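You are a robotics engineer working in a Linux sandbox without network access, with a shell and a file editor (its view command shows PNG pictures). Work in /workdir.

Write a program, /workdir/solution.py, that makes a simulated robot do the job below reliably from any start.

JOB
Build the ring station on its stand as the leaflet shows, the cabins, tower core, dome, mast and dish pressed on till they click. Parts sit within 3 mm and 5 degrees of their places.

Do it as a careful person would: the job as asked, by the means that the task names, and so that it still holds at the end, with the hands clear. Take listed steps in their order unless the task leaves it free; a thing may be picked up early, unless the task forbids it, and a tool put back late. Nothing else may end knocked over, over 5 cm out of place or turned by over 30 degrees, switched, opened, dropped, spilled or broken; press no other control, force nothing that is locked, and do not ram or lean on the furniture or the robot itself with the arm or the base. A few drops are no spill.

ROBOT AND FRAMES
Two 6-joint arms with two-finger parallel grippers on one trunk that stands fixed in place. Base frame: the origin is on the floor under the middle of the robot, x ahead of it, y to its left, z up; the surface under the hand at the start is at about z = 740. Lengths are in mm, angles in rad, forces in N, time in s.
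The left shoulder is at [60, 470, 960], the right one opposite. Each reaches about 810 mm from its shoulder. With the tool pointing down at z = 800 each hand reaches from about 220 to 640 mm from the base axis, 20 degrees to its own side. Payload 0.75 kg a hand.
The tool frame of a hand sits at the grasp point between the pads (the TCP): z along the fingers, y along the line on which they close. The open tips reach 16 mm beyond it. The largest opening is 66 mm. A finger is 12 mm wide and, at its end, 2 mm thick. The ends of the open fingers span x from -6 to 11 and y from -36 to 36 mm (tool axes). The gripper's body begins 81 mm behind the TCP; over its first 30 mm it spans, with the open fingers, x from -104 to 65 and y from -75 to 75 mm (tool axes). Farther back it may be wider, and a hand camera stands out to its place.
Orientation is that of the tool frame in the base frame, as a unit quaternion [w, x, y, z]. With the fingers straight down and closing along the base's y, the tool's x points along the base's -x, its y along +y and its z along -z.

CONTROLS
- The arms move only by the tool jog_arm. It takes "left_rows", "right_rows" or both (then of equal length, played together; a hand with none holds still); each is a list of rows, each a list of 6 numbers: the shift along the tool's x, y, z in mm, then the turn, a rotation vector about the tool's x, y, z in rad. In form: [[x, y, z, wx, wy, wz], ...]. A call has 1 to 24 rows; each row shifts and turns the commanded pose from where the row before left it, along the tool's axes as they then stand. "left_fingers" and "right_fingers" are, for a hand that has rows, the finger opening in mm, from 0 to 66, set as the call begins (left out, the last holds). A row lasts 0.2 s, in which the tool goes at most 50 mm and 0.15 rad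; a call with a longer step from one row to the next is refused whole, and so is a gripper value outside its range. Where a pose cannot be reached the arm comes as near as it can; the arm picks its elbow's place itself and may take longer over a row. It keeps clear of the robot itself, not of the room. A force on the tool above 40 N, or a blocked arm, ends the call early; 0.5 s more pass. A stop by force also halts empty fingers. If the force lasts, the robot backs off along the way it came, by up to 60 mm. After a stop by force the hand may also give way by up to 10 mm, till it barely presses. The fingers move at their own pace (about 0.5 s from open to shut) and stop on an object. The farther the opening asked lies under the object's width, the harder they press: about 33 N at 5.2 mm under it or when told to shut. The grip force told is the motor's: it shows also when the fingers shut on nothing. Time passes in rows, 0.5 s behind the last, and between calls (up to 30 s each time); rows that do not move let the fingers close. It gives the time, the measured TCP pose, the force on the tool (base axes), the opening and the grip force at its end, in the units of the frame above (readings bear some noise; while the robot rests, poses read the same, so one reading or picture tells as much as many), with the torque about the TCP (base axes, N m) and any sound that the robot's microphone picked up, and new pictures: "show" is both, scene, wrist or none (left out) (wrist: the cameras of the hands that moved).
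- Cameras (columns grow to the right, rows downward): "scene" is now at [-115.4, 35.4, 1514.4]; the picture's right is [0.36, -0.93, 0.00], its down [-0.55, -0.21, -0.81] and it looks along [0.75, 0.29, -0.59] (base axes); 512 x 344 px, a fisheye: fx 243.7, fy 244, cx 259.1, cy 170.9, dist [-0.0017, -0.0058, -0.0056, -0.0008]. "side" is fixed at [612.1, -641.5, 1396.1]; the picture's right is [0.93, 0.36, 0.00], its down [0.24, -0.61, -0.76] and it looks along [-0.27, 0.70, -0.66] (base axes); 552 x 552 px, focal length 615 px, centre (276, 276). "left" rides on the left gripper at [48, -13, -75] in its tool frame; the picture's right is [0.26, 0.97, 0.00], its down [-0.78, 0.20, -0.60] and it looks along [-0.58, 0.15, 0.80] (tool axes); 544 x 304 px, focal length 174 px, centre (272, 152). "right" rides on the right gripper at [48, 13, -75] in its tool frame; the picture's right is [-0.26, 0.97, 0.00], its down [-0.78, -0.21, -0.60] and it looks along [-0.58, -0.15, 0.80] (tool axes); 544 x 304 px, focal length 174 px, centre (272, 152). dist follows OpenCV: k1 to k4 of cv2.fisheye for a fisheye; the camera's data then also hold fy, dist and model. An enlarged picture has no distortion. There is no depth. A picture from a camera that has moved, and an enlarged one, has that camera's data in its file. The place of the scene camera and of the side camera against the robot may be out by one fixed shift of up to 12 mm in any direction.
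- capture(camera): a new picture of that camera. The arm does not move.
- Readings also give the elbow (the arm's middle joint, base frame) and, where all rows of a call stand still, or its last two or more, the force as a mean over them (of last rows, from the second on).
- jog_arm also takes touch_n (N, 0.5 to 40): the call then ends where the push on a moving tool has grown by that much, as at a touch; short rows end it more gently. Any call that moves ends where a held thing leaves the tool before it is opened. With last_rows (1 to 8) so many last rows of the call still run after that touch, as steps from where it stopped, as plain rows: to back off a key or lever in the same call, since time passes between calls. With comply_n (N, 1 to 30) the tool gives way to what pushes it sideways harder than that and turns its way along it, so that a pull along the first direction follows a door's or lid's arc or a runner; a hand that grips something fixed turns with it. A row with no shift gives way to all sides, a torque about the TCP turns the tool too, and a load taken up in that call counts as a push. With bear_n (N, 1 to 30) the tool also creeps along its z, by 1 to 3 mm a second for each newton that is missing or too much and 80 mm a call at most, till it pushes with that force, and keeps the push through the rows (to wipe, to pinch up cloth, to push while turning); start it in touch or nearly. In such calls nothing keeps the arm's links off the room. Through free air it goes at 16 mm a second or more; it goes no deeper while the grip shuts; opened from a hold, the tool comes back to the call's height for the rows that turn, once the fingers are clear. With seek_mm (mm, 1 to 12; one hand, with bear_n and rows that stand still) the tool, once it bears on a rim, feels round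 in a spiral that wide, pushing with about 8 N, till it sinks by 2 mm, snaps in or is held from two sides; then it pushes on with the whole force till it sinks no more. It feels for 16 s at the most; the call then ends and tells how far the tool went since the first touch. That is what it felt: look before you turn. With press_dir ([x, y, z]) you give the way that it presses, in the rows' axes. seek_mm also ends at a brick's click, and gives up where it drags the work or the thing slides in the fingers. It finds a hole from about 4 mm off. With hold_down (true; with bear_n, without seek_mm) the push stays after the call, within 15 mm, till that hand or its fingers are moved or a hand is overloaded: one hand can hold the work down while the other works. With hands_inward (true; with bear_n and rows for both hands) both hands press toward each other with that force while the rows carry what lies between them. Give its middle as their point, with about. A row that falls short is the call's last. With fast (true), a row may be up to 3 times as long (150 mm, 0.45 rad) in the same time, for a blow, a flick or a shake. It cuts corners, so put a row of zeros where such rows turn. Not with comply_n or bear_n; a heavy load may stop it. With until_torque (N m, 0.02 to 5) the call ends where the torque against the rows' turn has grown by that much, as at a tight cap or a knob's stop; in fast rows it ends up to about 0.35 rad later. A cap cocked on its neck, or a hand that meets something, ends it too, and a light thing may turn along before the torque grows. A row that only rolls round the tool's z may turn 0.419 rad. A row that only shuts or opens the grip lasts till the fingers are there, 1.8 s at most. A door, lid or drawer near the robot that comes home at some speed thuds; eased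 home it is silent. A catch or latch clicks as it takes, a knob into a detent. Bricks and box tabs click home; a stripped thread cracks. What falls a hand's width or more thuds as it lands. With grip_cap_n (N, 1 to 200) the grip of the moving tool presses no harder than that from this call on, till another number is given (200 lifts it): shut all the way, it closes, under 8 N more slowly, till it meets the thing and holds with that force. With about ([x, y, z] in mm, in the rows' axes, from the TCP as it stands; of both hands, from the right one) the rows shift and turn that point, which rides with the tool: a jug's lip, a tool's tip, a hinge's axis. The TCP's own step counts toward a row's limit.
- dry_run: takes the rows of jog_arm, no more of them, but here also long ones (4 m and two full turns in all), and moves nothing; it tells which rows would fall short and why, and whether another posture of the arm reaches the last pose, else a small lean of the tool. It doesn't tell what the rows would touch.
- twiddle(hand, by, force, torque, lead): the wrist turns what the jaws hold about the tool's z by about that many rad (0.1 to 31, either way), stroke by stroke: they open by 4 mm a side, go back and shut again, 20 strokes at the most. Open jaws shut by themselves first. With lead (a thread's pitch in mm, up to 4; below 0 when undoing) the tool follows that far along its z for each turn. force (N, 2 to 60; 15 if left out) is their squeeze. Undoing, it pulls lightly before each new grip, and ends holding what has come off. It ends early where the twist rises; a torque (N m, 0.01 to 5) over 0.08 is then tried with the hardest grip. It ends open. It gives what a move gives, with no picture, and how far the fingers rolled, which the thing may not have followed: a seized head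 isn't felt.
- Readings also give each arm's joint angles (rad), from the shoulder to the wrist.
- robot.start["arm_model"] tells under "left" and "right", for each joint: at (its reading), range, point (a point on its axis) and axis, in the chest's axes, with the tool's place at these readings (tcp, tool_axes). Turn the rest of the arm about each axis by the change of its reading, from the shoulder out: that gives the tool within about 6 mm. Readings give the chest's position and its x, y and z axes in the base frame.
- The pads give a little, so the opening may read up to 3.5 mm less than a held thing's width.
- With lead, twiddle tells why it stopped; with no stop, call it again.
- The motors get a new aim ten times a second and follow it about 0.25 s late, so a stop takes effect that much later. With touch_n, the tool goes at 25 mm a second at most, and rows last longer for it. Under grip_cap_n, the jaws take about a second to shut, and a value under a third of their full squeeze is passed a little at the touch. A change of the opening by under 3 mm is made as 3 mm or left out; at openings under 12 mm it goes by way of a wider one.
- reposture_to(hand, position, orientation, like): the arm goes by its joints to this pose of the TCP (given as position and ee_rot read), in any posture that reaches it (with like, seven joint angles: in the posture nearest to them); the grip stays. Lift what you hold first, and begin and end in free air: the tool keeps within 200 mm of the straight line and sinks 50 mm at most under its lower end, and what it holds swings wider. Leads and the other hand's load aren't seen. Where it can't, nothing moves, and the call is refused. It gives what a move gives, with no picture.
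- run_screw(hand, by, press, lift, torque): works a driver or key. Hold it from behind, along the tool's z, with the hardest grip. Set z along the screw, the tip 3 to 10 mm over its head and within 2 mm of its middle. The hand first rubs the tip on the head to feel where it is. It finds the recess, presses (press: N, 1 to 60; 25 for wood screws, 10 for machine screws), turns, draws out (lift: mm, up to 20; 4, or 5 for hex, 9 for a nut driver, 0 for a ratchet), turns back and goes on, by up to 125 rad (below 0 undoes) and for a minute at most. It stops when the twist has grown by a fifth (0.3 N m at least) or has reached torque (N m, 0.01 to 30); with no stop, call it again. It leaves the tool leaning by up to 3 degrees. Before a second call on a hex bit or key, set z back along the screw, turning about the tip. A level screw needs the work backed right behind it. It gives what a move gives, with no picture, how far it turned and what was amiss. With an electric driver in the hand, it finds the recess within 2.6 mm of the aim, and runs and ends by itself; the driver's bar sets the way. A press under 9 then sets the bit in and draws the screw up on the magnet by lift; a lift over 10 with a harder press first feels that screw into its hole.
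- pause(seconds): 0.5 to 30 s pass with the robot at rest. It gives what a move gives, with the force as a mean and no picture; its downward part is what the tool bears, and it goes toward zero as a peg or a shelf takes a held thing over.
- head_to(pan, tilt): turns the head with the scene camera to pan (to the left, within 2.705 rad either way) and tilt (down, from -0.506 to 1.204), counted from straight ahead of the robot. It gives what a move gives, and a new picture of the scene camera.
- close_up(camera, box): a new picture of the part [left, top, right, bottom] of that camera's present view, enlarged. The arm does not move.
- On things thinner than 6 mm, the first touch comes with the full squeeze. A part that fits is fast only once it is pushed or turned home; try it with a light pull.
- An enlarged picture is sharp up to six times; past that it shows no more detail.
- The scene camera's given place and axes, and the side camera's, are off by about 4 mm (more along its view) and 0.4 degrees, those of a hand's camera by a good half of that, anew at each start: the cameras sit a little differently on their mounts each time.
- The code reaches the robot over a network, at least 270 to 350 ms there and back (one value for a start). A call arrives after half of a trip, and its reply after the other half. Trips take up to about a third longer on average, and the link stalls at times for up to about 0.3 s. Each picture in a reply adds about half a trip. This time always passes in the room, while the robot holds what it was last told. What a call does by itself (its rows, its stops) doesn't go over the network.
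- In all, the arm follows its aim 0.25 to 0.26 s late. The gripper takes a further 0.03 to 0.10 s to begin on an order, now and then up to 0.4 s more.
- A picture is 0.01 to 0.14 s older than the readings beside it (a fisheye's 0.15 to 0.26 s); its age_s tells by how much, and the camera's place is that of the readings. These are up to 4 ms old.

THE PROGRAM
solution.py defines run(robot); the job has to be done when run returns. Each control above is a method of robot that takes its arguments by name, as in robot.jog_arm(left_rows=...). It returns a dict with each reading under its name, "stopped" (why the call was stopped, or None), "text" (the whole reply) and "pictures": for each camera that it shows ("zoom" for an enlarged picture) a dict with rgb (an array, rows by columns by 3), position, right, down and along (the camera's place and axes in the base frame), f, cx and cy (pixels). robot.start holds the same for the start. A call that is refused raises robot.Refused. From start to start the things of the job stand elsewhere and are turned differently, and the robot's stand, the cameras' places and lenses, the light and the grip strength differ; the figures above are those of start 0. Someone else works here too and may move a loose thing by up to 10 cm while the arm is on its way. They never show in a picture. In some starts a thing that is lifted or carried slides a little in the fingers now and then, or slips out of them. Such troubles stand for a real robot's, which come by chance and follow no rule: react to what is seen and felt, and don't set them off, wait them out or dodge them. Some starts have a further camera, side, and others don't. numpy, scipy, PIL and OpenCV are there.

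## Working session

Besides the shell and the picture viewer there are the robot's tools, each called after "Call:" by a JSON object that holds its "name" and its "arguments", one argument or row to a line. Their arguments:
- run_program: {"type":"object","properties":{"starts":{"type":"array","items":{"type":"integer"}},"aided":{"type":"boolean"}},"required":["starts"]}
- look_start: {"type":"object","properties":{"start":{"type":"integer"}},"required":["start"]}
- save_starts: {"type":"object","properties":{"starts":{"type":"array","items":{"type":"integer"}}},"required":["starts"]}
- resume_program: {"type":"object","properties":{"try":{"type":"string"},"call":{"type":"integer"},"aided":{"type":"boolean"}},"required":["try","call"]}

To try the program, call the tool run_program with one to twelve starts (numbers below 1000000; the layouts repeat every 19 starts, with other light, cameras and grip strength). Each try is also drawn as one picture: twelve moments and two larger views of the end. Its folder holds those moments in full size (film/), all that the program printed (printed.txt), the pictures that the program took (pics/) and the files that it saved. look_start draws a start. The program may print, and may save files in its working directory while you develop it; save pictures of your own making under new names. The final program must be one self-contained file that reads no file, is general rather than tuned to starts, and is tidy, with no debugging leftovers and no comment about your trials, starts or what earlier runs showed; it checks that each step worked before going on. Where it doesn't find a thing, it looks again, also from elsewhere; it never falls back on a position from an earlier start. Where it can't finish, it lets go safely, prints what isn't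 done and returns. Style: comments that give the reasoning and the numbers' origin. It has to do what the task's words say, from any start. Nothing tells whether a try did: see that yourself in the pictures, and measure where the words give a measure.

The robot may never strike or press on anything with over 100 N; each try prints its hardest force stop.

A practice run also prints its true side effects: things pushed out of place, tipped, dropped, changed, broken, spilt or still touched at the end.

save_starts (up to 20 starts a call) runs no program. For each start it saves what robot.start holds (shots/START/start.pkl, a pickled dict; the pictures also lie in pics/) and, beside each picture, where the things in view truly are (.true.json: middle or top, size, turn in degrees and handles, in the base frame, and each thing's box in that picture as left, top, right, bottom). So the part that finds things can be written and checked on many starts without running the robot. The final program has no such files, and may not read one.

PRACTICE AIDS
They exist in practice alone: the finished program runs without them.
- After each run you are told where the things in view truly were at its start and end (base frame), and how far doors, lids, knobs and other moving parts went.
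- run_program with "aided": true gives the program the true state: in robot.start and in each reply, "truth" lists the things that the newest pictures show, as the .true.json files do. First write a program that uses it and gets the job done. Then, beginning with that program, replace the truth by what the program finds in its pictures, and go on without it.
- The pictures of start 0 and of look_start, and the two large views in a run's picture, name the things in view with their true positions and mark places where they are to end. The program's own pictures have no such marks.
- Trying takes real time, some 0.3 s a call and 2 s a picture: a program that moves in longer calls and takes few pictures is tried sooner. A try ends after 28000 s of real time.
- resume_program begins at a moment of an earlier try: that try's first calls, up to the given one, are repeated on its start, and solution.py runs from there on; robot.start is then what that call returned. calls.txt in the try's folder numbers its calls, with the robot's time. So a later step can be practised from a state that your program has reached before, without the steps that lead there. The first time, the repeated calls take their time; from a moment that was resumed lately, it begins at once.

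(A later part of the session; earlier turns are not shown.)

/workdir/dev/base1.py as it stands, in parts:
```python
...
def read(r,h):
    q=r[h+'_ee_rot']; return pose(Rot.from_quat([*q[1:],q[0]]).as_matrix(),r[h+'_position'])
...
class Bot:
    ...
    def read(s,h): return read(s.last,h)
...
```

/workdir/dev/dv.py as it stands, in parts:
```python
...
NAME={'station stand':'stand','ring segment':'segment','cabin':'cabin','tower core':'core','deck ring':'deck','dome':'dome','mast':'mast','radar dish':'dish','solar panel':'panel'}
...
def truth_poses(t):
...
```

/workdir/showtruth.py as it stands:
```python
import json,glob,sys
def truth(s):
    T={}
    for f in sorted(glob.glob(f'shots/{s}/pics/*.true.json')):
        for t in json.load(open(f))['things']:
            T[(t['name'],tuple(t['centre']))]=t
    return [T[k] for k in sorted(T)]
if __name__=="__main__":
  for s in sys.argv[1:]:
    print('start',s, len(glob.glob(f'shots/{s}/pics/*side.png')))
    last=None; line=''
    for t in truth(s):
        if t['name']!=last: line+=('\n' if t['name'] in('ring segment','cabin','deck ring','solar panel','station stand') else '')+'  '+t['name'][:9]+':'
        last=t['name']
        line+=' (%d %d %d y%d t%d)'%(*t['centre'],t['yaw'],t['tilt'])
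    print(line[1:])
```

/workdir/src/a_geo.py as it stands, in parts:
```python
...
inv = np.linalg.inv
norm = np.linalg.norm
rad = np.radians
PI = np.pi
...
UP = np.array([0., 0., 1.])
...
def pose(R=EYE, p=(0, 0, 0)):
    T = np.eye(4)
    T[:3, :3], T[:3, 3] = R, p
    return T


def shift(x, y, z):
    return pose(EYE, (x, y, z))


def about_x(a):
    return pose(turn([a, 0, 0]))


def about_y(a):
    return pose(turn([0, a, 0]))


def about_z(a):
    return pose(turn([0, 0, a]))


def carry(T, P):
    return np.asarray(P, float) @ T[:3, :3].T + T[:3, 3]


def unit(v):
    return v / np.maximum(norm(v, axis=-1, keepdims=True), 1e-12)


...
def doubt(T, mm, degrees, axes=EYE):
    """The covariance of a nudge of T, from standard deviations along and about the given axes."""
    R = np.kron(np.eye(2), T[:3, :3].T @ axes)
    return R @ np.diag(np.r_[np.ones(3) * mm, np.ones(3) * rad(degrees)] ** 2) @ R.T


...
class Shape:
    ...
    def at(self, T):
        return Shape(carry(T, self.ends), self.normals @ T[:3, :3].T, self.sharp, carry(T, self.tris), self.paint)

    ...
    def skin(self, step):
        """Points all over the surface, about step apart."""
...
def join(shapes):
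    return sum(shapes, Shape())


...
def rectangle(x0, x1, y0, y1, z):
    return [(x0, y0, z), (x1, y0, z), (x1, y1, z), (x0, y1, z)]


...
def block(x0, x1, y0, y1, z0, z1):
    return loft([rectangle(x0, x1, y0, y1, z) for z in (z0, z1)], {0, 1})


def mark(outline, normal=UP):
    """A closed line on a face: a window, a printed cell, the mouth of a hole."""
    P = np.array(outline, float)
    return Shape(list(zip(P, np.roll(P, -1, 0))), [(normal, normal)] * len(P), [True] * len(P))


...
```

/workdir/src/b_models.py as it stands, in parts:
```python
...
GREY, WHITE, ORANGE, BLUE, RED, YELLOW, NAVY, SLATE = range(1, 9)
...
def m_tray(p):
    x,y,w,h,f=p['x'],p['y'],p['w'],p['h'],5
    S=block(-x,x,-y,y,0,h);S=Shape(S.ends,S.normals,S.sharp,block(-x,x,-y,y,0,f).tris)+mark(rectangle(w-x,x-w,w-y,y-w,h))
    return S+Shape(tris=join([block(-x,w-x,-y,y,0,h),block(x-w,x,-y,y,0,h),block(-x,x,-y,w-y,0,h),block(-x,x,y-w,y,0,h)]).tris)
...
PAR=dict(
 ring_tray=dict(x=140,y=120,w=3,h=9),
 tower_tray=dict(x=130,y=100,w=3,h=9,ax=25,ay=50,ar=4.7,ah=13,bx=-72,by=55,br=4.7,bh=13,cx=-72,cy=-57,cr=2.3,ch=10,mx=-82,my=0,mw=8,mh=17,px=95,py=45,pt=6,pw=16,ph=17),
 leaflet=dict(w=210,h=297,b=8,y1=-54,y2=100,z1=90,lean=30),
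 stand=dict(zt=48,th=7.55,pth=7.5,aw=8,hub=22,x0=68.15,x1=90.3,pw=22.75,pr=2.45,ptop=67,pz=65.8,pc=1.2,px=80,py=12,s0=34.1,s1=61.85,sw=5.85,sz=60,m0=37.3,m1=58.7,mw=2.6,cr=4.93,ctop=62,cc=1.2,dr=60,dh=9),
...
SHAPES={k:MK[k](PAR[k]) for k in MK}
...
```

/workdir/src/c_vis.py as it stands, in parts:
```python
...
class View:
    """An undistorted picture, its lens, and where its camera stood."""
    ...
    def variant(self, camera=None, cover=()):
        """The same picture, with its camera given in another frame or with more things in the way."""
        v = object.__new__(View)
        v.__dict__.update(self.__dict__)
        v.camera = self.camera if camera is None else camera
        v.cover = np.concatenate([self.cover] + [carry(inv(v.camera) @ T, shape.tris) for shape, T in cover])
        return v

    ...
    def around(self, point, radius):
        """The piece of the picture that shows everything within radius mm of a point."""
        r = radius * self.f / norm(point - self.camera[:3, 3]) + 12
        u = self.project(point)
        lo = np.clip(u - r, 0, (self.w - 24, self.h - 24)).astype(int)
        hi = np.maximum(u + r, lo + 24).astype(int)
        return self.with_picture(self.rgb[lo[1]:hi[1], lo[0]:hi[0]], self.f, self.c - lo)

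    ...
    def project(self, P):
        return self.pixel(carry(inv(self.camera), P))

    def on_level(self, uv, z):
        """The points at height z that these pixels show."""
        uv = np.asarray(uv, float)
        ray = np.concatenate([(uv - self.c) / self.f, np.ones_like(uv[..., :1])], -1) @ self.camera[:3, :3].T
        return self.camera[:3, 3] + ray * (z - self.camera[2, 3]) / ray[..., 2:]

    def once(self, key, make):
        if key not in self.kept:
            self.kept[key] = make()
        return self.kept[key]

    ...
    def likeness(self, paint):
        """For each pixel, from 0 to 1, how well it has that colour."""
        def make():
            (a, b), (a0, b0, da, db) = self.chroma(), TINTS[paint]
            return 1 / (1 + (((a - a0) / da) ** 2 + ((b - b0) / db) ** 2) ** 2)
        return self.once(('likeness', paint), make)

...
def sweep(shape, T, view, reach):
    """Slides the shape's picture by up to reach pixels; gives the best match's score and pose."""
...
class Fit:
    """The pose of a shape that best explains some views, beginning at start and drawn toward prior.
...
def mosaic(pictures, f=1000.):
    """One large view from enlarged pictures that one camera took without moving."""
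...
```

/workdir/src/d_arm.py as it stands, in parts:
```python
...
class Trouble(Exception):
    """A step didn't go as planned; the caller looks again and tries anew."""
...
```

View /tmp/m.png

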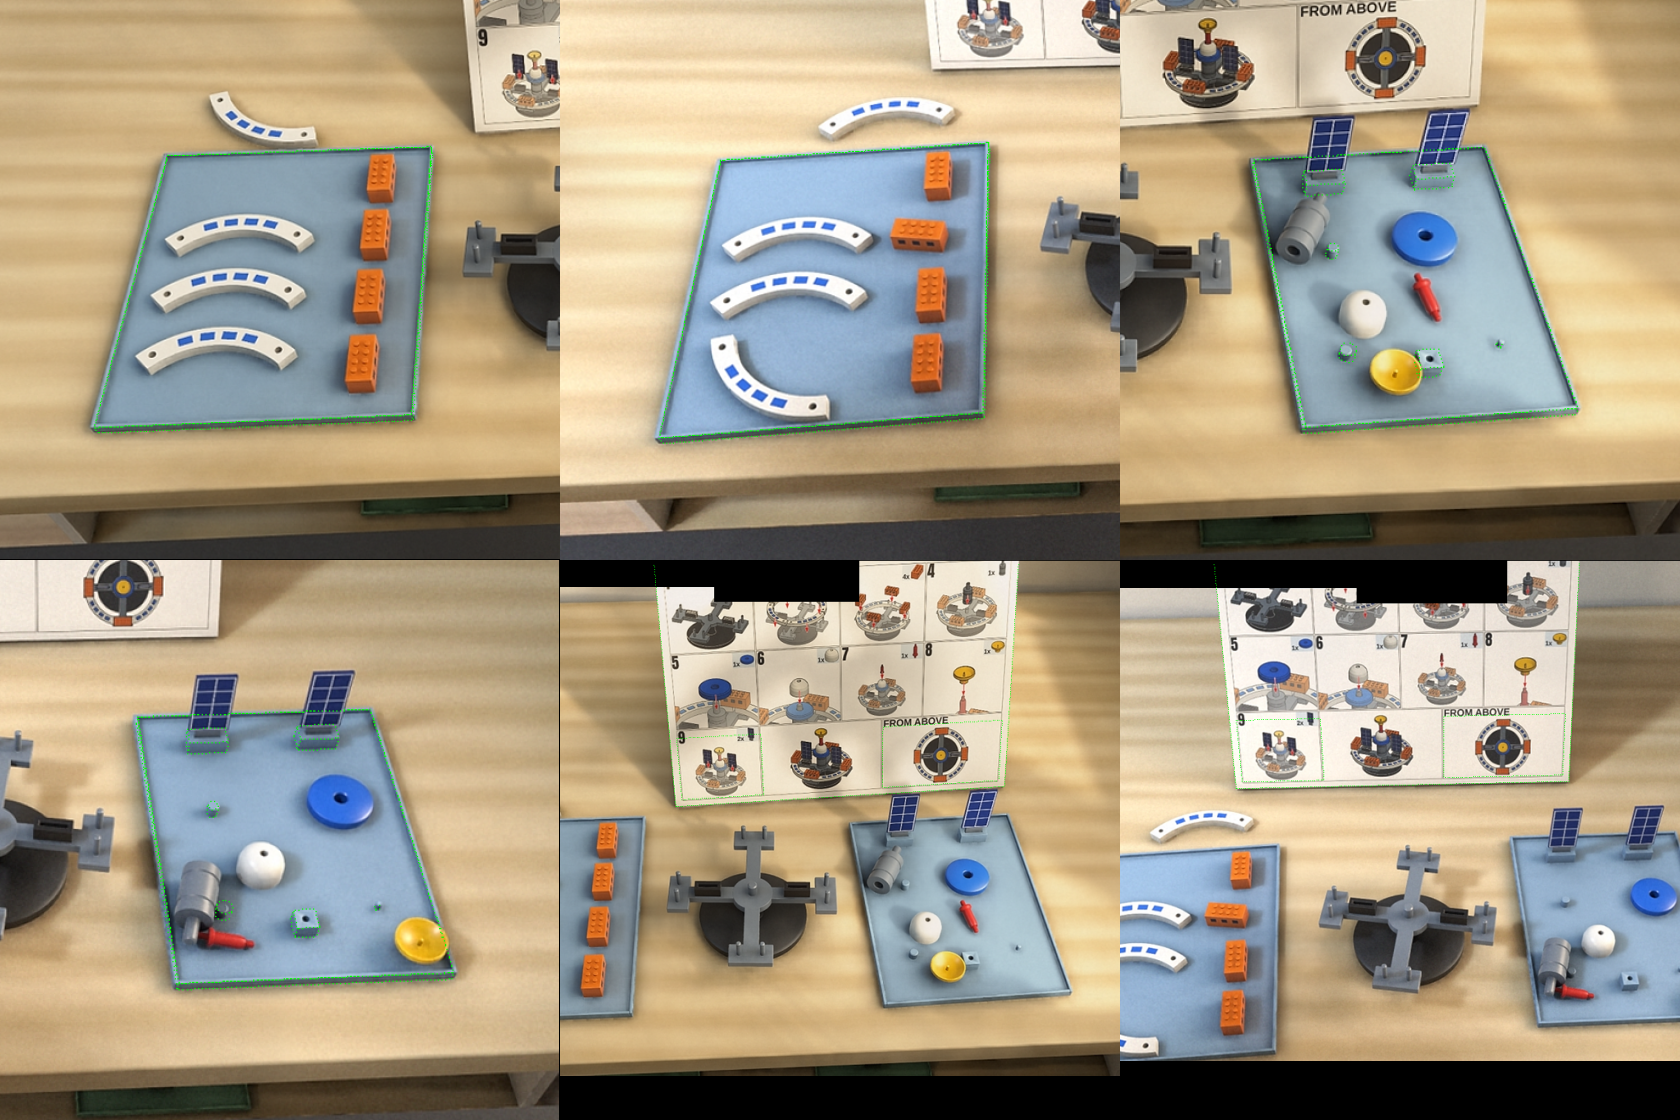

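```bash
cd /workdir/src; python3 - <<'EOF'
s=open('b_models.py').read()
s=s.replace("block(-x,x,-y,y,0,f).tris)+mark(rectangle(w-x,x-w,w-y,y-w,h))","block(-x,x,-y,y,0,f).tris)")
s=s.replace("ring_tray=dict(x=140,y=120,w=3,h=9)","ring_tray=dict(x=140,y=119.5,w=3,h=9)")
s=s.replace("tower_tray=dict(x=130,y=100,w=3,h=9,ax=25,ay=50,ar=4.7,ah=13,bx=-72,by=55,br=4.7,bh=13,cx=-72,cy=-57,cr=2.3,ch=10,mx=-82,my=0,mw=8,mh=17,px=95,py=45,pt=6,pw=16,ph=17)",
"tower_tray=dict(x=130,y=99.5,w=3,h=9,ax=26,ay=50.5,ar=4.7,ah=14.5,bx=-69,by=56,br=4.7,bh=13.5,cx=-69,cy=-57,cr=2.3,ch=11,mx=-84,my=0,mw=8,mh=17,px=97,py=45,pt=7.5,pw=15.6,ph=17.5)")
s=s.replace("leaflet=dict(w=210,h=297,b=8,y1=-54,y2=100,z1=90,lean=30)","leaflet=dict(w=212,h=310,b=8.3,y1=-52.5,y2=100.3,z1=96,lean=52.4)")
open('b_models.py','w').write(s)
s=open('c_vis.py').read()
s=s.replace('''    def once(self, key, make):''','''    def silhouette(self, shape, T):
        mask = np.zeros((self.h, self.w), np.uint8)
        for corners in self.project(carry(T, shape.tris)):
            cv2.fillConvexPoly(mask, np.round(corners * 8).astype(np.int32), 1, shift=3)
        return mask

    def once(self, key, make):''')
open('c_vis.py','w').write(s)
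EOF
cat > e_scene.py <<'EOF'
from d_arm import *
from scipy.spatial import cKDTree

# ---------------------------------------------------------------------------------------------
# What is on the table, as the head camera finds it
# ---------------------------------------------------------------------------------------------

TABLE = 740.
TRAY_FLOOR = 5.


class Kind:
    """What all parts of one kind share. A part's frame has its origin under it and z up as built.

    rests are the ways it can lie; headings is the angle after which it looks the same again."""

    def __init__(self, name, paint, count, rests, symmetry):
        self.name, self.paint, self.count, self.symmetry = name, paint, count, symmetry
        self.shape = SHAPES[name]
        self.skin = self.shape.skin(2.5 if count else 4)
        self.middle = (self.skin.min(0) + self.skin.max(0)) / 2
        self.radius = norm(self.skin - self.middle, axis=1).max()
        self.rests = []
        for R in rests:
            T = R @ shift(*-self.middle)
            self.rests.append(shift(0, 0, -carry(T, self.skin)[:, 2].min()) @ T)


FLAT, OVER = pose(), about_x(PI)
ROUND = 24      # a round part counts as having this many equal headings
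KINDS = {k.name: k for k in [
    Kind('stand', GREY, 0, [FLAT], 2),
    Kind('ring_tray', SLATE, 0, [FLAT], 1),
    Kind('tower_tray', SLATE, 0, [FLAT], 1),
    Kind('leaflet', 0, 0, [FLAT], 1),
    Kind('segment', WHITE, 4, [FLAT, OVER], 1),
    Kind('cabin', ORANGE, 4, [FLAT, about_x(PI / 2), OVER, about_y(PI / 2)], 2),
    Kind('core', GREY, 1, [about_y(PI / 2), FLAT], ROUND),
    Kind('deck', BLUE, 1, [FLAT, OVER], ROUND),
    Kind('dome', WHITE, 1, [FLAT, about_y(rad(100)), OVER], ROUND),
    Kind('mast', RED, 1, [about_y(rad(96))], ROUND),
    Kind('dish', YELLOW, 1, [FLAT, OVER, about_y(rad(52))], ROUND),
    Kind('panel', NAVY, 2, [FLAT, about_x(PI / 2)], 2)]}


class Thing:
    def __init__(self, kind, T):
        self.kind, self.T = kind, T

    @property
    def centre(self):
        return carry(self.T, self.kind.middle)

    def points(self):
        return carry(self.T, self.kind.skin)


class Scene:
    """The stand, the trays, the leaflet, the loose parts and the parts built so far."""

    def __init__(self, robot):
        self.robot = robot
        self.stand, self.trays, self.leaflet = None, [], None
        self.loose, self.built = [], []        # a built part's T is in the stand's frame
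        self.station = SHAPES['stand']
        self.slip = np.zeros(3)                # the head camera's true place less its stated one

    def add_built(self, kind, T):
        self.built.append(Thing(kind, T))
        self.station = self.station + kind.shape.at(T)

    def floor(self, P):
        """The height of the table or tray under these points."""
        P = np.asarray(P)
        z = np.full(P.shape[:-1], TABLE)
        for tray in self.trays:
            inside = (np.abs(carry(inv(tray.T), P)[..., :2]) < tray.kind.skin.max(0)[:2]).all(-1)
            z = np.where(inside, TABLE + TRAY_FLOOR, z)
        return z

    def photograph(self, wide=False):
        """A sharp view of the whole table, pieced together from enlargements."""
        lens = self.robot.head_to(pan=-.05, tilt=.9)['pictures']['scene']
        whole, tiles = View(lens), []
        for x in (350, 640) + (850,) * wide:
            for y in (270, -60, -390) + (590, -710) * wide:
                C = carry(inv(whole.camera), (x, y, TABLE))
                off = np.hypot(*C[:2])
                u, v = whole.c + whole.f * np.arctan2(off, C[2]) * C[:2] / off      # the fisheye's projection
                tiles.append(self.robot.close_up(camera='scene', box=[u - 52, v - 52, u + 52, v + 52])['pictures']['zoom'])
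        view = mosaic(tiles)
        return view.variant(shift(*self.slip) @ view.camera)

    def drop_on_floor(self, view, T, kind, height):
        """T slid along the line of sight until the part's middle is at that height."""
        centre = carry(T, kind.middle)
        return shift(*view.on_level(view.project(centre), height) - centre) @ T

    def find_large(self, view, kind, spots, headings, reach):
        """The stand, a tray or the leaflet: the best match near any of the spots."""
        tries = []
        for spot in spots:
            piece = view.around(carry(shift(*spot), kind.middle), kind.radius + reach)
            tries += [(*sweep(kind.shape, shift(*spot) @ about_z(a), piece, reach), piece) for a in headings]
        fits = []
        for _, T, piece in sorted(tries, key=lambda t: -t[0])[:4]:
            T = self.drop_on_floor(view, T, kind, TABLE + kind.middle[2])
            fits.append(Fit(kind.shape, [piece], T, doubt(T, (15, 15, 6 if self.stand is None else 1), (.3, .3, 4))))
        return max(fits, key=lambda f: f.score)

    def find_stand(self, view):
        """Its black foot is the darkest large patch on the table."""
        dark = -cv2.blur(np.log(view.rgb[::4, ::4].max(2).astype(np.float32) + 10), (22, 18))
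        P = view.on_level(np.stack(np.meshgrid(np.arange(dark.shape[1]), np.arange(dark.shape[0])), -1) * 4, TABLE)
        dark -= cv2.blur(dark, (50, 50)) + 9 * ((P[..., 0] < 300) | (P[..., 0] > 720) | (np.abs(P[..., 1] + 60) > 400))
        spots = []
        for _ in range(3):
            spots.append(P.reshape(-1, 3)[dark.argmax()])
            dark[norm(P - spots[-1], axis=-1) < 80] = -99
        kind = KINDS['stand']
        kind.shape = self.station
        fit = self.find_large(view, kind, spots, np.arange(0, PI, rad(6)), 45)
        if fit.match < .5:
            raise Trouble('the stand is not to be seen')
        return fit.T

    def first_survey(self):
        view = self.photograph()
        T = self.find_stand(view)
        # The stand's size in the picture tells how far the camera is off along its line of sight.
        along = unit(T[:3, 3] - view.camera[:3, 3])
        self.slip = along * (TABLE - T[2, 3]) / along[2]
        view = view.variant(shift(*self.slip) @ view.camera)
        self.stand = Thing(KINDS['stand'], level(shift(*self.slip) @ T))
        self.home = self.stand.T
        y = T[1, 3]
        for name, spots in (('ring_tray', [(450, y + 250)]), ('tower_tray', [(450, y - 240)]), ('leaflet', [(660, y - 120), (660, y + 30)])):
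            fit = self.find_large(view, KINDS[name], [(*s, TABLE) for s in spots], rad(np.arange(-16, 17, 2.5)), 140)
            if fit.match > .4:
                thing = Thing(KINDS[name], level(fit.T))
                if name == 'leaflet':
                    self.leaflet = thing
                else:
                    self.trays.append(thing)
        self.find_parts(view)

    def resting(self, kind, T, spread=12.):
        """How sure one is beforehand of a part that lies at about T."""
        return doubt(T, (10, 10, 2.5), (spread, spread, 12))

    def judge(self, view, kind, T, cov):
        """Fits a part near T; gives the fit and how well its edges and its colour are borne out."""
        piece = view.around(carry(T, kind.middle), kind.radius + 15)
        fit = Fit(kind.shape, [piece], T, cov, first=1)
        mask = cv2.erode(piece.silhouette(kind.shape, fit.T), np.ones((2, 2))) > 0
        if not mask.any():
            return fit, 0.
        filled = piece.likeness(kind.paint)[mask].mean()
        return fit, fit.match * min(1, .3 + filled) * fit.count / (fit.count + 5)

    def search(self, view, kind, wanted, taken, every_rest):
        """Looks for parts of a kind wherever its colour shows outside the mask taken."""
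        colour = (view.likeness(kind.paint) > .5) & (taken == 0)
        sums = cv2.integral(colour.astype(np.uint8))
        tries = []
        for x in np.arange(250, 860, 55):
            for y in np.arange(-715, 661, 55):
                spot = np.array([x, y, self.floor((x, y, 0))])
                r = kind.radius + 30
                (u0, v0), (u1, v1) = np.clip(view.project(spot + 10 * UP) + [[-r], [r]], 0, (view.w, view.h)).astype(int)
                if sums[v1, u1] - sums[v0, u1] - sums[v1, u0] + sums[v0, u0] < 3.5 * kind.radius:
                    continue
                piece = view.around(spot + 20 * UP, kind.radius + 50)
                for rest in kind.rests if every_rest else kind.rests[:1]:
                    same = kind.symmetry if abs(rest[2, 2]) > .99 else 2 if kind.symmetry == 2 and abs(rest[2, 2]) > .5 else 1
                    for a in np.arange(0, 2 * PI / same - .01, rad(10) if kind.radius > 40 else rad(15)):
                        score, T = sweep(kind.shape, shift(*spot) @ about_z(a) @ rest, piece, 32)
                        u = view.project(carry(T, kind.middle)).astype(int)
                        if 0 <= u[0] < view.w and 0 <= u[1] < view.h and (not taken[u[1], u[0]] or kind.name == 'panel'):
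                            tries.append((score, T, carry(rest, kind.middle)[2]))
        judged, done = [], []
        for score, T, height in sorted(tries, key=lambda t: -t[0]):
            T = self.drop_on_floor(view, T, kind, self.floor(carry(T, kind.middle)) + height)
            centre = carry(T, kind.middle)
            if sum(norm(centre - c) < 12 for c in done) < (8 if every_rest else 4) and len(done) < 12 + 8 * wanted:
                done.append(centre)
                judged.append(self.judge(view, kind, T, self.resting(kind, T)))
        found = []
        for fit, merit in sorted(judged, key=lambda j: -j[1]):
            thing = Thing(kind, fit.T)
            thing.merit = merit
            if merit > .5 and len(found) < wanted and all(norm(thing.centre - t.centre) > 14 for t in found):
                found.append(thing)
        return found

    def find_parts(self, view):
        """Confirms the loose parts where they were, then searches for all that are unaccounted for."""
        view = view.variant(cover=[(self.station, self.stand.T)])
        kept = []
        for thing in self.loose:
            fit, merit = self.judge(view, thing.kind, thing.T, doubt(thing.T, (3, 3, 1), 3))
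            if merit > .5 and norm(carry(fit.T, thing.kind.middle) - thing.centre) < 12:
                thing.T = fit.T
                kept.append(thing)
        self.loose = kept
        taken = view.silhouette(self.station, self.stand.T)
        if self.leaflet:
            taken |= view.silhouette(SHAPES['leaflet'], self.leaflet.T @ shift(0, 0, 12))
        for every_rest in (False, True):
            for kind in KINDS.values():
                wanted = kind.count - sum(t.kind is kind for t in self.loose + self.built)
                if wanted > 0:
                    mask = taken.copy()
                    for thing in self.loose:
                        mask |= view.silhouette(thing.kind.shape, thing.T)
                    self.loose += self.search(view, kind, wanted, mask, every_rest)


def level(T):
    """T set flat on the table."""
    return shift(T[0, 3], T[1, 3], TABLE) @ about_z(np.arctan2(T[1, 0], T[0, 0]))
EOF
cd ../dev; cat >> dv.py <<'EOF'
def compare(things,TT,off=(0,0,0)):
    out=[]
    for t in TT:
        k=NAME[t['name']];c=np.array(t['centre'])
        C=[x for x in things if x.kind.name==k]
        if k=='stand': continue
        if not C: out.append(k+' MISSING');continue
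        x=min(C,key=lambda x:norm(x.centre-c));d=x.centre+off-c;tilt=np.degrees(np.arccos(x.T[2,2]))
        out.append('%s %.2f d%.0f z%.0f t%.0f%s'%(k[:3],getattr(x,'merit',0),norm(d[:2]),d[2],tilt-t['tilt'],' BAD' if norm(d)>7 or abs(tilt-t['tilt'])>15 else ''))
    return '|'.join(out)
EOF
cat > t_sur.py <<'EOF'
from dv import *
from e_scene import *
import showtruth; os.chdir('/workdir')
class Fake:
    def __init__(s,L): s.L=[e for e in L if e['tag']=='survey'];s.head=[e for e in L if e['name']=='head_to'][0]['pics'];s.i=0
    def head_to(s,**k): return dict(pictures=s.head)
    def close_up(s,**k): s.i+=1;return dict(pictures=s.L[(s.i-1)%6]['pics'])
if __name__=='__main__':
  for st in map(int,sys.argv[1:]):
    t0=time.time();sc=Scene(Fake(pickle.load(open(f'runs/007_start{st}/log.pkl','rb'))));sc.first_survey();TT=showtruth.truth(st)
    W=truth_poses([t for t in TT if t['name']=='station stand'][0])[0];off=W[:3,3]-sc.stand.T[:3,3]
    print(st,'%.0fs'%(time.time()-t0),off,len(sc.trays),sc.leaflet is not None,compare(sc.loose,TT,off),flush=True)
    pickle.dump(([(t.kind.name,shift(*off)@t.T) for t in [sc.stand,sc.leaflet]+sc.trays+sc.loose]),open(f'/workdir/dev/lay{st}.pkl','wb'))
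EOF
python3 t_sur.py 0 1 2 3 4 > /tmp/a.txt 2>&1 & python3 t_sur.py 5 6 7 8 9 > /tmp/b.txt 2>&1; wait; cat /tmp/a.txt /tmp/b.txt
```

```text
0 69s [-17.15  -1.56   0.  ] 2 True cab 0.64 d0 z1 t1|cab 0.64 d1 z1 t1|cab 0.61 d0 z2 t1|cab 0.64 d1 z2 t1|dec 0.88 d1 z-1 t1|dom 0.85 d1 z-0 t1|mas 0.53 d2 z-1 t2|dis 0.56 d1 z-0 t4|seg 0.92 d2 z-2 t2|seg 0.89 d2 z-2 t2|seg 0.91 d3 z-2 t2|seg 0.84 d4 z8 t0 BAD|pan 0.81 d18 z1 t9 BAD|pan 0.76 d16 z-2 t10 BAD|core MISSING
1 61s [-1.79  4.1   0.  ] 2 True cab 0.60 d2 z1 t1|cab 0.65 d1 z2 t1|cab 0.61 d0 z1 t7|cab 0.59 d2 z2 t2|dec 0.88 d3 z0 t0|dom 0.84 d2 z-2 t23 BAD|mast MISSING|dis 0.59 d6 z3 t65 BAD|seg 0.83 d2 z1 t1|seg 0.86 d1 z-1 t2|seg 0.84 d2 z-2 t2|seg 0.84 d155 z3 t2 BAD|pan 0.85 d252 z-7 t9 BAD|pan 0.85 d212 z-7 t9 BAD|cor 0.51 d3 z0 t1
2 81s [-9.61 -3.76  0.  ] 2 True cab 0.68 d78 z1 t6 BAD|cab 0.68 d1 z1 t6|cab 0.64 d1 z2 t8|cab 0.63 d2 z1 t8|dec 0.89 d2 z-0 t1|dom 0.81 d4 z2 t16 BAD|mas 0.55 d4 z2 t-3|dis 0.54 d2 z-0 t2|seg 0.83 d2 z-2 t5|seg 0.86 d2 z-2 t4|seg 0.83 d3 z-2 t3|seg 0.82 d4 z2 t2|pan 0.95 d444 z-7 t8 BAD|pan 0.95 d364 z-7 t8 BAD|core MISSING
3 65s [0.13 2.14 0.  ] 2 True cab 0.56 d63 z2 t3 BAD|cab 0.56 d2 z2 t3|cab 0.58 d62 z2 t3 BAD|cab 0.58 d2 z2 t3|dec 0.87 d2 z-1 t1|dom 0.75 d5 z-1 t24 BAD|mast MISSING|dis 0.50 d3 z-2 t3|seg 0.79 d1 z1 t1|seg 0.84 d2 z-1 t1|seg 0.83 d1 z-1 t1|seg 0.74 d2 z-2 t1|pan 0.70 d77 z-2 t1 BAD|pan 0.70 d13 z-2 t1 BAD|core MISSING
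4 86s [-17.03   9.61   0.  ] 2 True cab 0.66 d2 z3 t4|cab 0.66 d61 z3 t4 BAD|cab 0.67 d1 z2 t1|cab 0.65 d0 z2 t1|dec 0.85 d2 z-0 t0|dom 0.86 d1 z2 t18 BAD|mas 0.51 d1 z1 t-6|dis 0.52 d1 z-0 t6|seg 0.83 d1 z-1 t1|seg 0.90 d0 z-3 t3|seg 0.88 d1 z-3 t3|seg 0.75 d1 z-1 t2|pan 0.84 d420 z-9 t8 BAD|pan 0.84 d333 z-9 t8 BAD|core MISSING
5 64s [-4.66  6.61  0.  ] 2 True cab 0.65 d3 z3 t10|cab 0.64 d2 z2 t6|cab 0.73 d2 z2 t1|cab 0.60 d3 z3 t8|dec 0.89 d2 z1 t1|dom 0.78 d3 z0 t2|mas 0.57 d1 z0 t-3|dis 0.65 d5 z-2 t3|seg 0.92 d1 z-2 t2|seg 0.86 d1 z-2 t2|seg 0.85 d1 z-2 t1|seg 0.84 d2 z-2 t0|pan 0.86 d424 z-11 t25 BAD|pan 0.86 d336 z-11 t25 BAD|cor 0.56 d2 z-0 t0
6 62s [-10.79  -2.48   0.  ] 2 True cab 0.57 d2 z3 t1|cab 0.63 d3 z3 t4|cab 0.63 d62 z3 t4 BAD|cab 0.62 d2 z2 t4|dec 0.86 d0 z-0 t0|dom 0.80 d2 z-0 t21 BAD|mas 0.56 d0 z0 t-1|dis 0.54 d5 z7 t67 BAD|seg 0.86 d2 z-1 t2|seg 0.81 d2 z-1 t1|seg 0.85 d2 z-1 t2|seg 0.83 d2 z-1 t2|pan 0.94 d422 z-7 t4 BAD|pan 0.94 d337 z-7 t4 BAD|cor 0.55 d1 z1 t0
7 70s [-6.34  9.71  0.  ] 2 True cab 0.57 d103 z2 t5 BAD|cab 0.57 d0 z2 t5|cab 0.66 d75 z1 t6 BAD|cab 0.66 d1 z1 t6|dec 0.87 d3 z1 t0|dom 0.70 d5 z-4 t21 BAD|mas 0.57 d6 z4 t0|dis 0.54 d1 z-1 t1|seg 0.82 d2 z-2 t2|seg 0.81 d2 z-3 t2|seg 0.77 d3 z-0 t1|seg 0.79 d4 z1 t0|pan 0.68 d11 z-3 t8 BAD|pan 0.74 d73 z-2 t4 BAD|core MISSING
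8 69s [-8.85 -5.74  0.  ] 2 True cab 0.60 d1 z2 t2|cab 0.61 d2 z2 t1|cab 0.62 d2 z3 t2|cab 0.64 d2 z3 t2|dec 0.87 d1 z0 t0|dom 0.89 d1 z2 t2|mas 0.65 d2 z-1 t-3|dis 0.54 d1 z2 t5|seg 0.89 d1 z-1 t2|seg 0.84 d1 z-2 t1|seg 0.86 d1 z-2 t1|seg 0.79 d1 z-1 t2|pan 0.87 d315 z-9 t8 BAD|pan 0.87 d405 z-9 t8 BAD|cor 0.50 d1 z-0 t1
9 65s [-7.06 -1.6   0.  ] 2 True cab 0.62 d4 z1 t2|cab 0.63 d60 z2 t5 BAD|cab 0.63 d4 z2 t5|cab 0.64 d4 z2 t6|dec 0.89 d3 z-0 t0|dom 0.91 d5 z-2 t20 BAD|mas 0.55 d2 z-2 t3|dis 0.60 d4 z-1 t5|seg 0.88 d5 z-0 t1|seg 0.91 d5 z-2 t2|seg 0.90 d4 z-2 t2|seg 0.84 d4 z-3 t1|pan 0.85 d420 z-7 t5 BAD|pan 0.85 d331 z-7 t5 BAD|core MISSING
```

```bash
cd /workdir; ls; wc -l src/*.py dev/*.py; cat src/a_geo.py
```

```text
__pycache__
dev
mont.py
pics
runs
shots
showtruth.py
solution.py
src
start0
  180 src/a_geo.py
  113 src/b_models.py
  266 src/c_vis.py
  199 src/d_arm.py
  221 src/e_scene.py
   45 dev/base0.py
   74 dev/base1.py
   29 dev/calib_fit.py
   27 dev/calib_obs.py
   28 dev/col.py
   38 dev/collect.py
   39 dev/dims.py
   22 dev/dims2.py
   34 dev/dv.py
   47 dev/fit0.py
  263 dev/geo.py
   33 dev/kin.py
   12 dev/kp.py
    8 dev/lag.py
    9 dev/lag2.py
   91 dev/models.py
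   19 dev/rec.py
   19 dev/t_fit.py
   15 dev/t_mos.py
   13 dev/t_sur.py
   17 dev/t_tray.py
 1861 total
import numpy as np
import cv2
from scipy.optimize import least_squares
from scipy.spatial.transform import Rotation

cv2.setNumThreads(1)

# ---------------------------------------------------------------------------------------------
# Poses (4 x 4 matrices, mm and rad)
# ---------------------------------------------------------------------------------------------

inv = np.linalg.inv
norm = np.linalg.norm
rad = np.radians
PI = np.pi
EYE = np.eye(3)
UP = np.array([0., 0., 1.])


def turn(v):
    return cv2.Rodrigues(np.array(v, float))[0]


def turn_of(R):
    return Rotation.from_matrix(R[:3, :3]).as_rotvec()


def pose(R=EYE, p=(0, 0, 0)):
    T = np.eye(4)
    T[:3, :3], T[:3, 3] = R, p
    return T


def shift(x, y, z):
    return pose(EYE, (x, y, z))


def about_x(a):
    return pose(turn([a, 0, 0]))


def about_y(a):
    return pose(turn([0, a, 0]))


def about_z(a):
    return pose(turn([0, 0, a]))


def carry(T, P):
    return np.asarray(P, float) @ T[:3, :3].T + T[:3, 3]


def unit(v):
    return v / np.maximum(norm(v, axis=-1, keepdims=True), 1e-12)


def nudge(T, d):
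    """T after the shift d[:3] and the turn d[3:] in its own frame."""
    return T @ pose(turn(d[3:]), d[:3])


def apart(A, B):
    """The shift and turn, in A's frame, that lead from A to B."""
    D = inv(A) @ B
    return np.r_[D[:3, 3], turn_of(D)]


def angle(a, b):
    return np.arctan2(norm(np.cross(a, b)), np.dot(a, b))


def doubt(T, mm, degrees, axes=EYE):
    """The covariance of a nudge of T, from standard deviations along and about the given axes."""
    R = np.kron(np.eye(2), T[:3, :3].T @ axes)
    return R @ np.diag(np.r_[np.ones(3) * mm, np.ones(3) * rad(degrees)] ** 2) @ R.T


# ---------------------------------------------------------------------------------------------
# Solids
# ---------------------------------------------------------------------------------------------

class Shape:
    """A solid as its edges and its triangles.

    An edge is two points and the normals of the two faces that meet there. A sharp edge shows
    whenever one of these faces does, a smooth one only where it is part of the outline.
    paint numbers each edge's colour in TINTS; 0 stands for any colour."""

    def __init__(self, ends=(), normals=(), sharp=(), tris=(), paint=0):
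        self.ends = np.array(ends, float).reshape(-1, 2, 3)
        self.normals = np.array(normals, float).reshape(-1, 2, 3)
        self.sharp = np.array(sharp, bool)
        self.tris = np.array(tris, float).reshape(-1, 3, 3)
        self.paint = np.zeros(len(self.ends), int) + paint

    def __add__(self, o):
        return Shape(np.r_[self.ends, o.ends], np.r_[self.normals, o.normals], np.r_[self.sharp, o.sharp],
                     np.r_[self.tris, o.tris], np.r_[self.paint, o.paint])

    def at(self, T):
        return Shape(carry(T, self.ends), self.normals @ T[:3, :3].T, self.sharp, carry(T, self.tris), self.paint)

    def painted(self, paint):
        return Shape(self.ends, self.normals, self.sharp, self.tris, paint)

    def without(self, drop):
        """Less the edges whose middle points drop() picks: seams inside a flush joint."""
        keep = ~drop(self.ends.mean(1))
        return Shape(self.ends[keep], self.normals[keep], self.sharp[keep], self.tris, self.paint[keep])

    def skin(self, step):
        """Points all over the surface, about step apart."""
        out = []
        for a, b, c in self.tris:
            n = int(max(norm(b - a), norm(c - a), norm(c - b)) / step * 1.5) + 1
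            i, j = np.nonzero(np.add.outer(np.arange(n + 1), np.arange(n + 1)) <= n)
            out.append(a + np.outer(i / n, b - a) + np.outer(j / n, c - a))
        P = np.concatenate(out)
        return P[np.unique(np.round(P / step), axis=0, return_index=True)[1]]


def join(shapes):
    return sum(shapes, Shape())


def loft(rings, sharp_rings, cap=None):
    """The skin over closed polygons of equal count, anticlockwise and listed upward."""
    V = np.array(rings, float)
    W = np.roll(V, -1, 1)
    N = unit(np.cross(W[1:] - V[:-1], V[1:] - W[:-1]))
    n = V.shape[1]
    ends, normals, sharp = [], [], []
    around = [np.tile(-UP, (n, 1)), *N, np.tile(UP, (n, 1))]
    for i in range(len(V)):
        ends += zip(V[i], W[i])
        normals += zip(around[i], around[i + 1])
        sharp += [i in sharp_rings] * n
    for i in range(len(N)):
        if np.abs(N[i][:, 2]).min() < .999:
            before = np.roll(N[i], 1, 0)
            ends += zip(V[i], V[i + 1])
            normals += zip(before, N[i])
            sharp += list((before * N[i]).sum(1) < .8)
    sides = np.r_[np.stack([V[:-1], W[:-1], W[1:]], 2), np.stack([V[:-1], W[1:], V[1:]], 2)]
    cap = np.array(cap or [(0, k, k + 1) for k in range(1, n - 1)])
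    return Shape(ends, normals, sharp, np.r_[sides.reshape(-1, 3, 3), V[0][cap[:, ::-1]], V[-1][cap]])


def circle(r, z, n=40):
    a = np.arange(n) * 2 * PI / n
    r = r * 2 / (1 + np.cos(PI / n))        # the polygon straddles the true circle
    return np.c_[r * np.cos(a), r * np.sin(a), np.full(n, z)]


def rectangle(x0, x1, y0, y1, z):
    return [(x0, y0, z), (x1, y0, z), (x1, y1, z), (x0, y1, z)]


def lathe(profile, n=40, smooth=()):
    """A turned part from its (radius, height) outline; the rings in smooth are no creases."""
    return loft([circle(r, z, n) for r, z in profile], set(range(len(profile))) - set(smooth))


def prism(outline, z0, z1, cap=None):
    return loft([[(x, y, z) for x, y in outline] for z in (z0, z1)], {0, 1}, cap)


def block(x0, x1, y0, y1, z0, z1):
    return loft([rectangle(x0, x1, y0, y1, z) for z in (z0, z1)], {0, 1})


def mark(outline, normal=UP):
    """A closed line on a face: a window, a printed cell, the mouth of a hole."""
    P = np.array(outline, float)
    return Shape(list(zip(P, np.roll(P, -1, 0))), [(normal, normal)] * len(P), [True] * len(P))


def wall_mark(x0, x1, z0, z1, y):
    return mark([(x0, y, z0), (x1, y, z0), (x1, y, z1), (x0, y, z1)], (0, np.sign(y), 0))
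```

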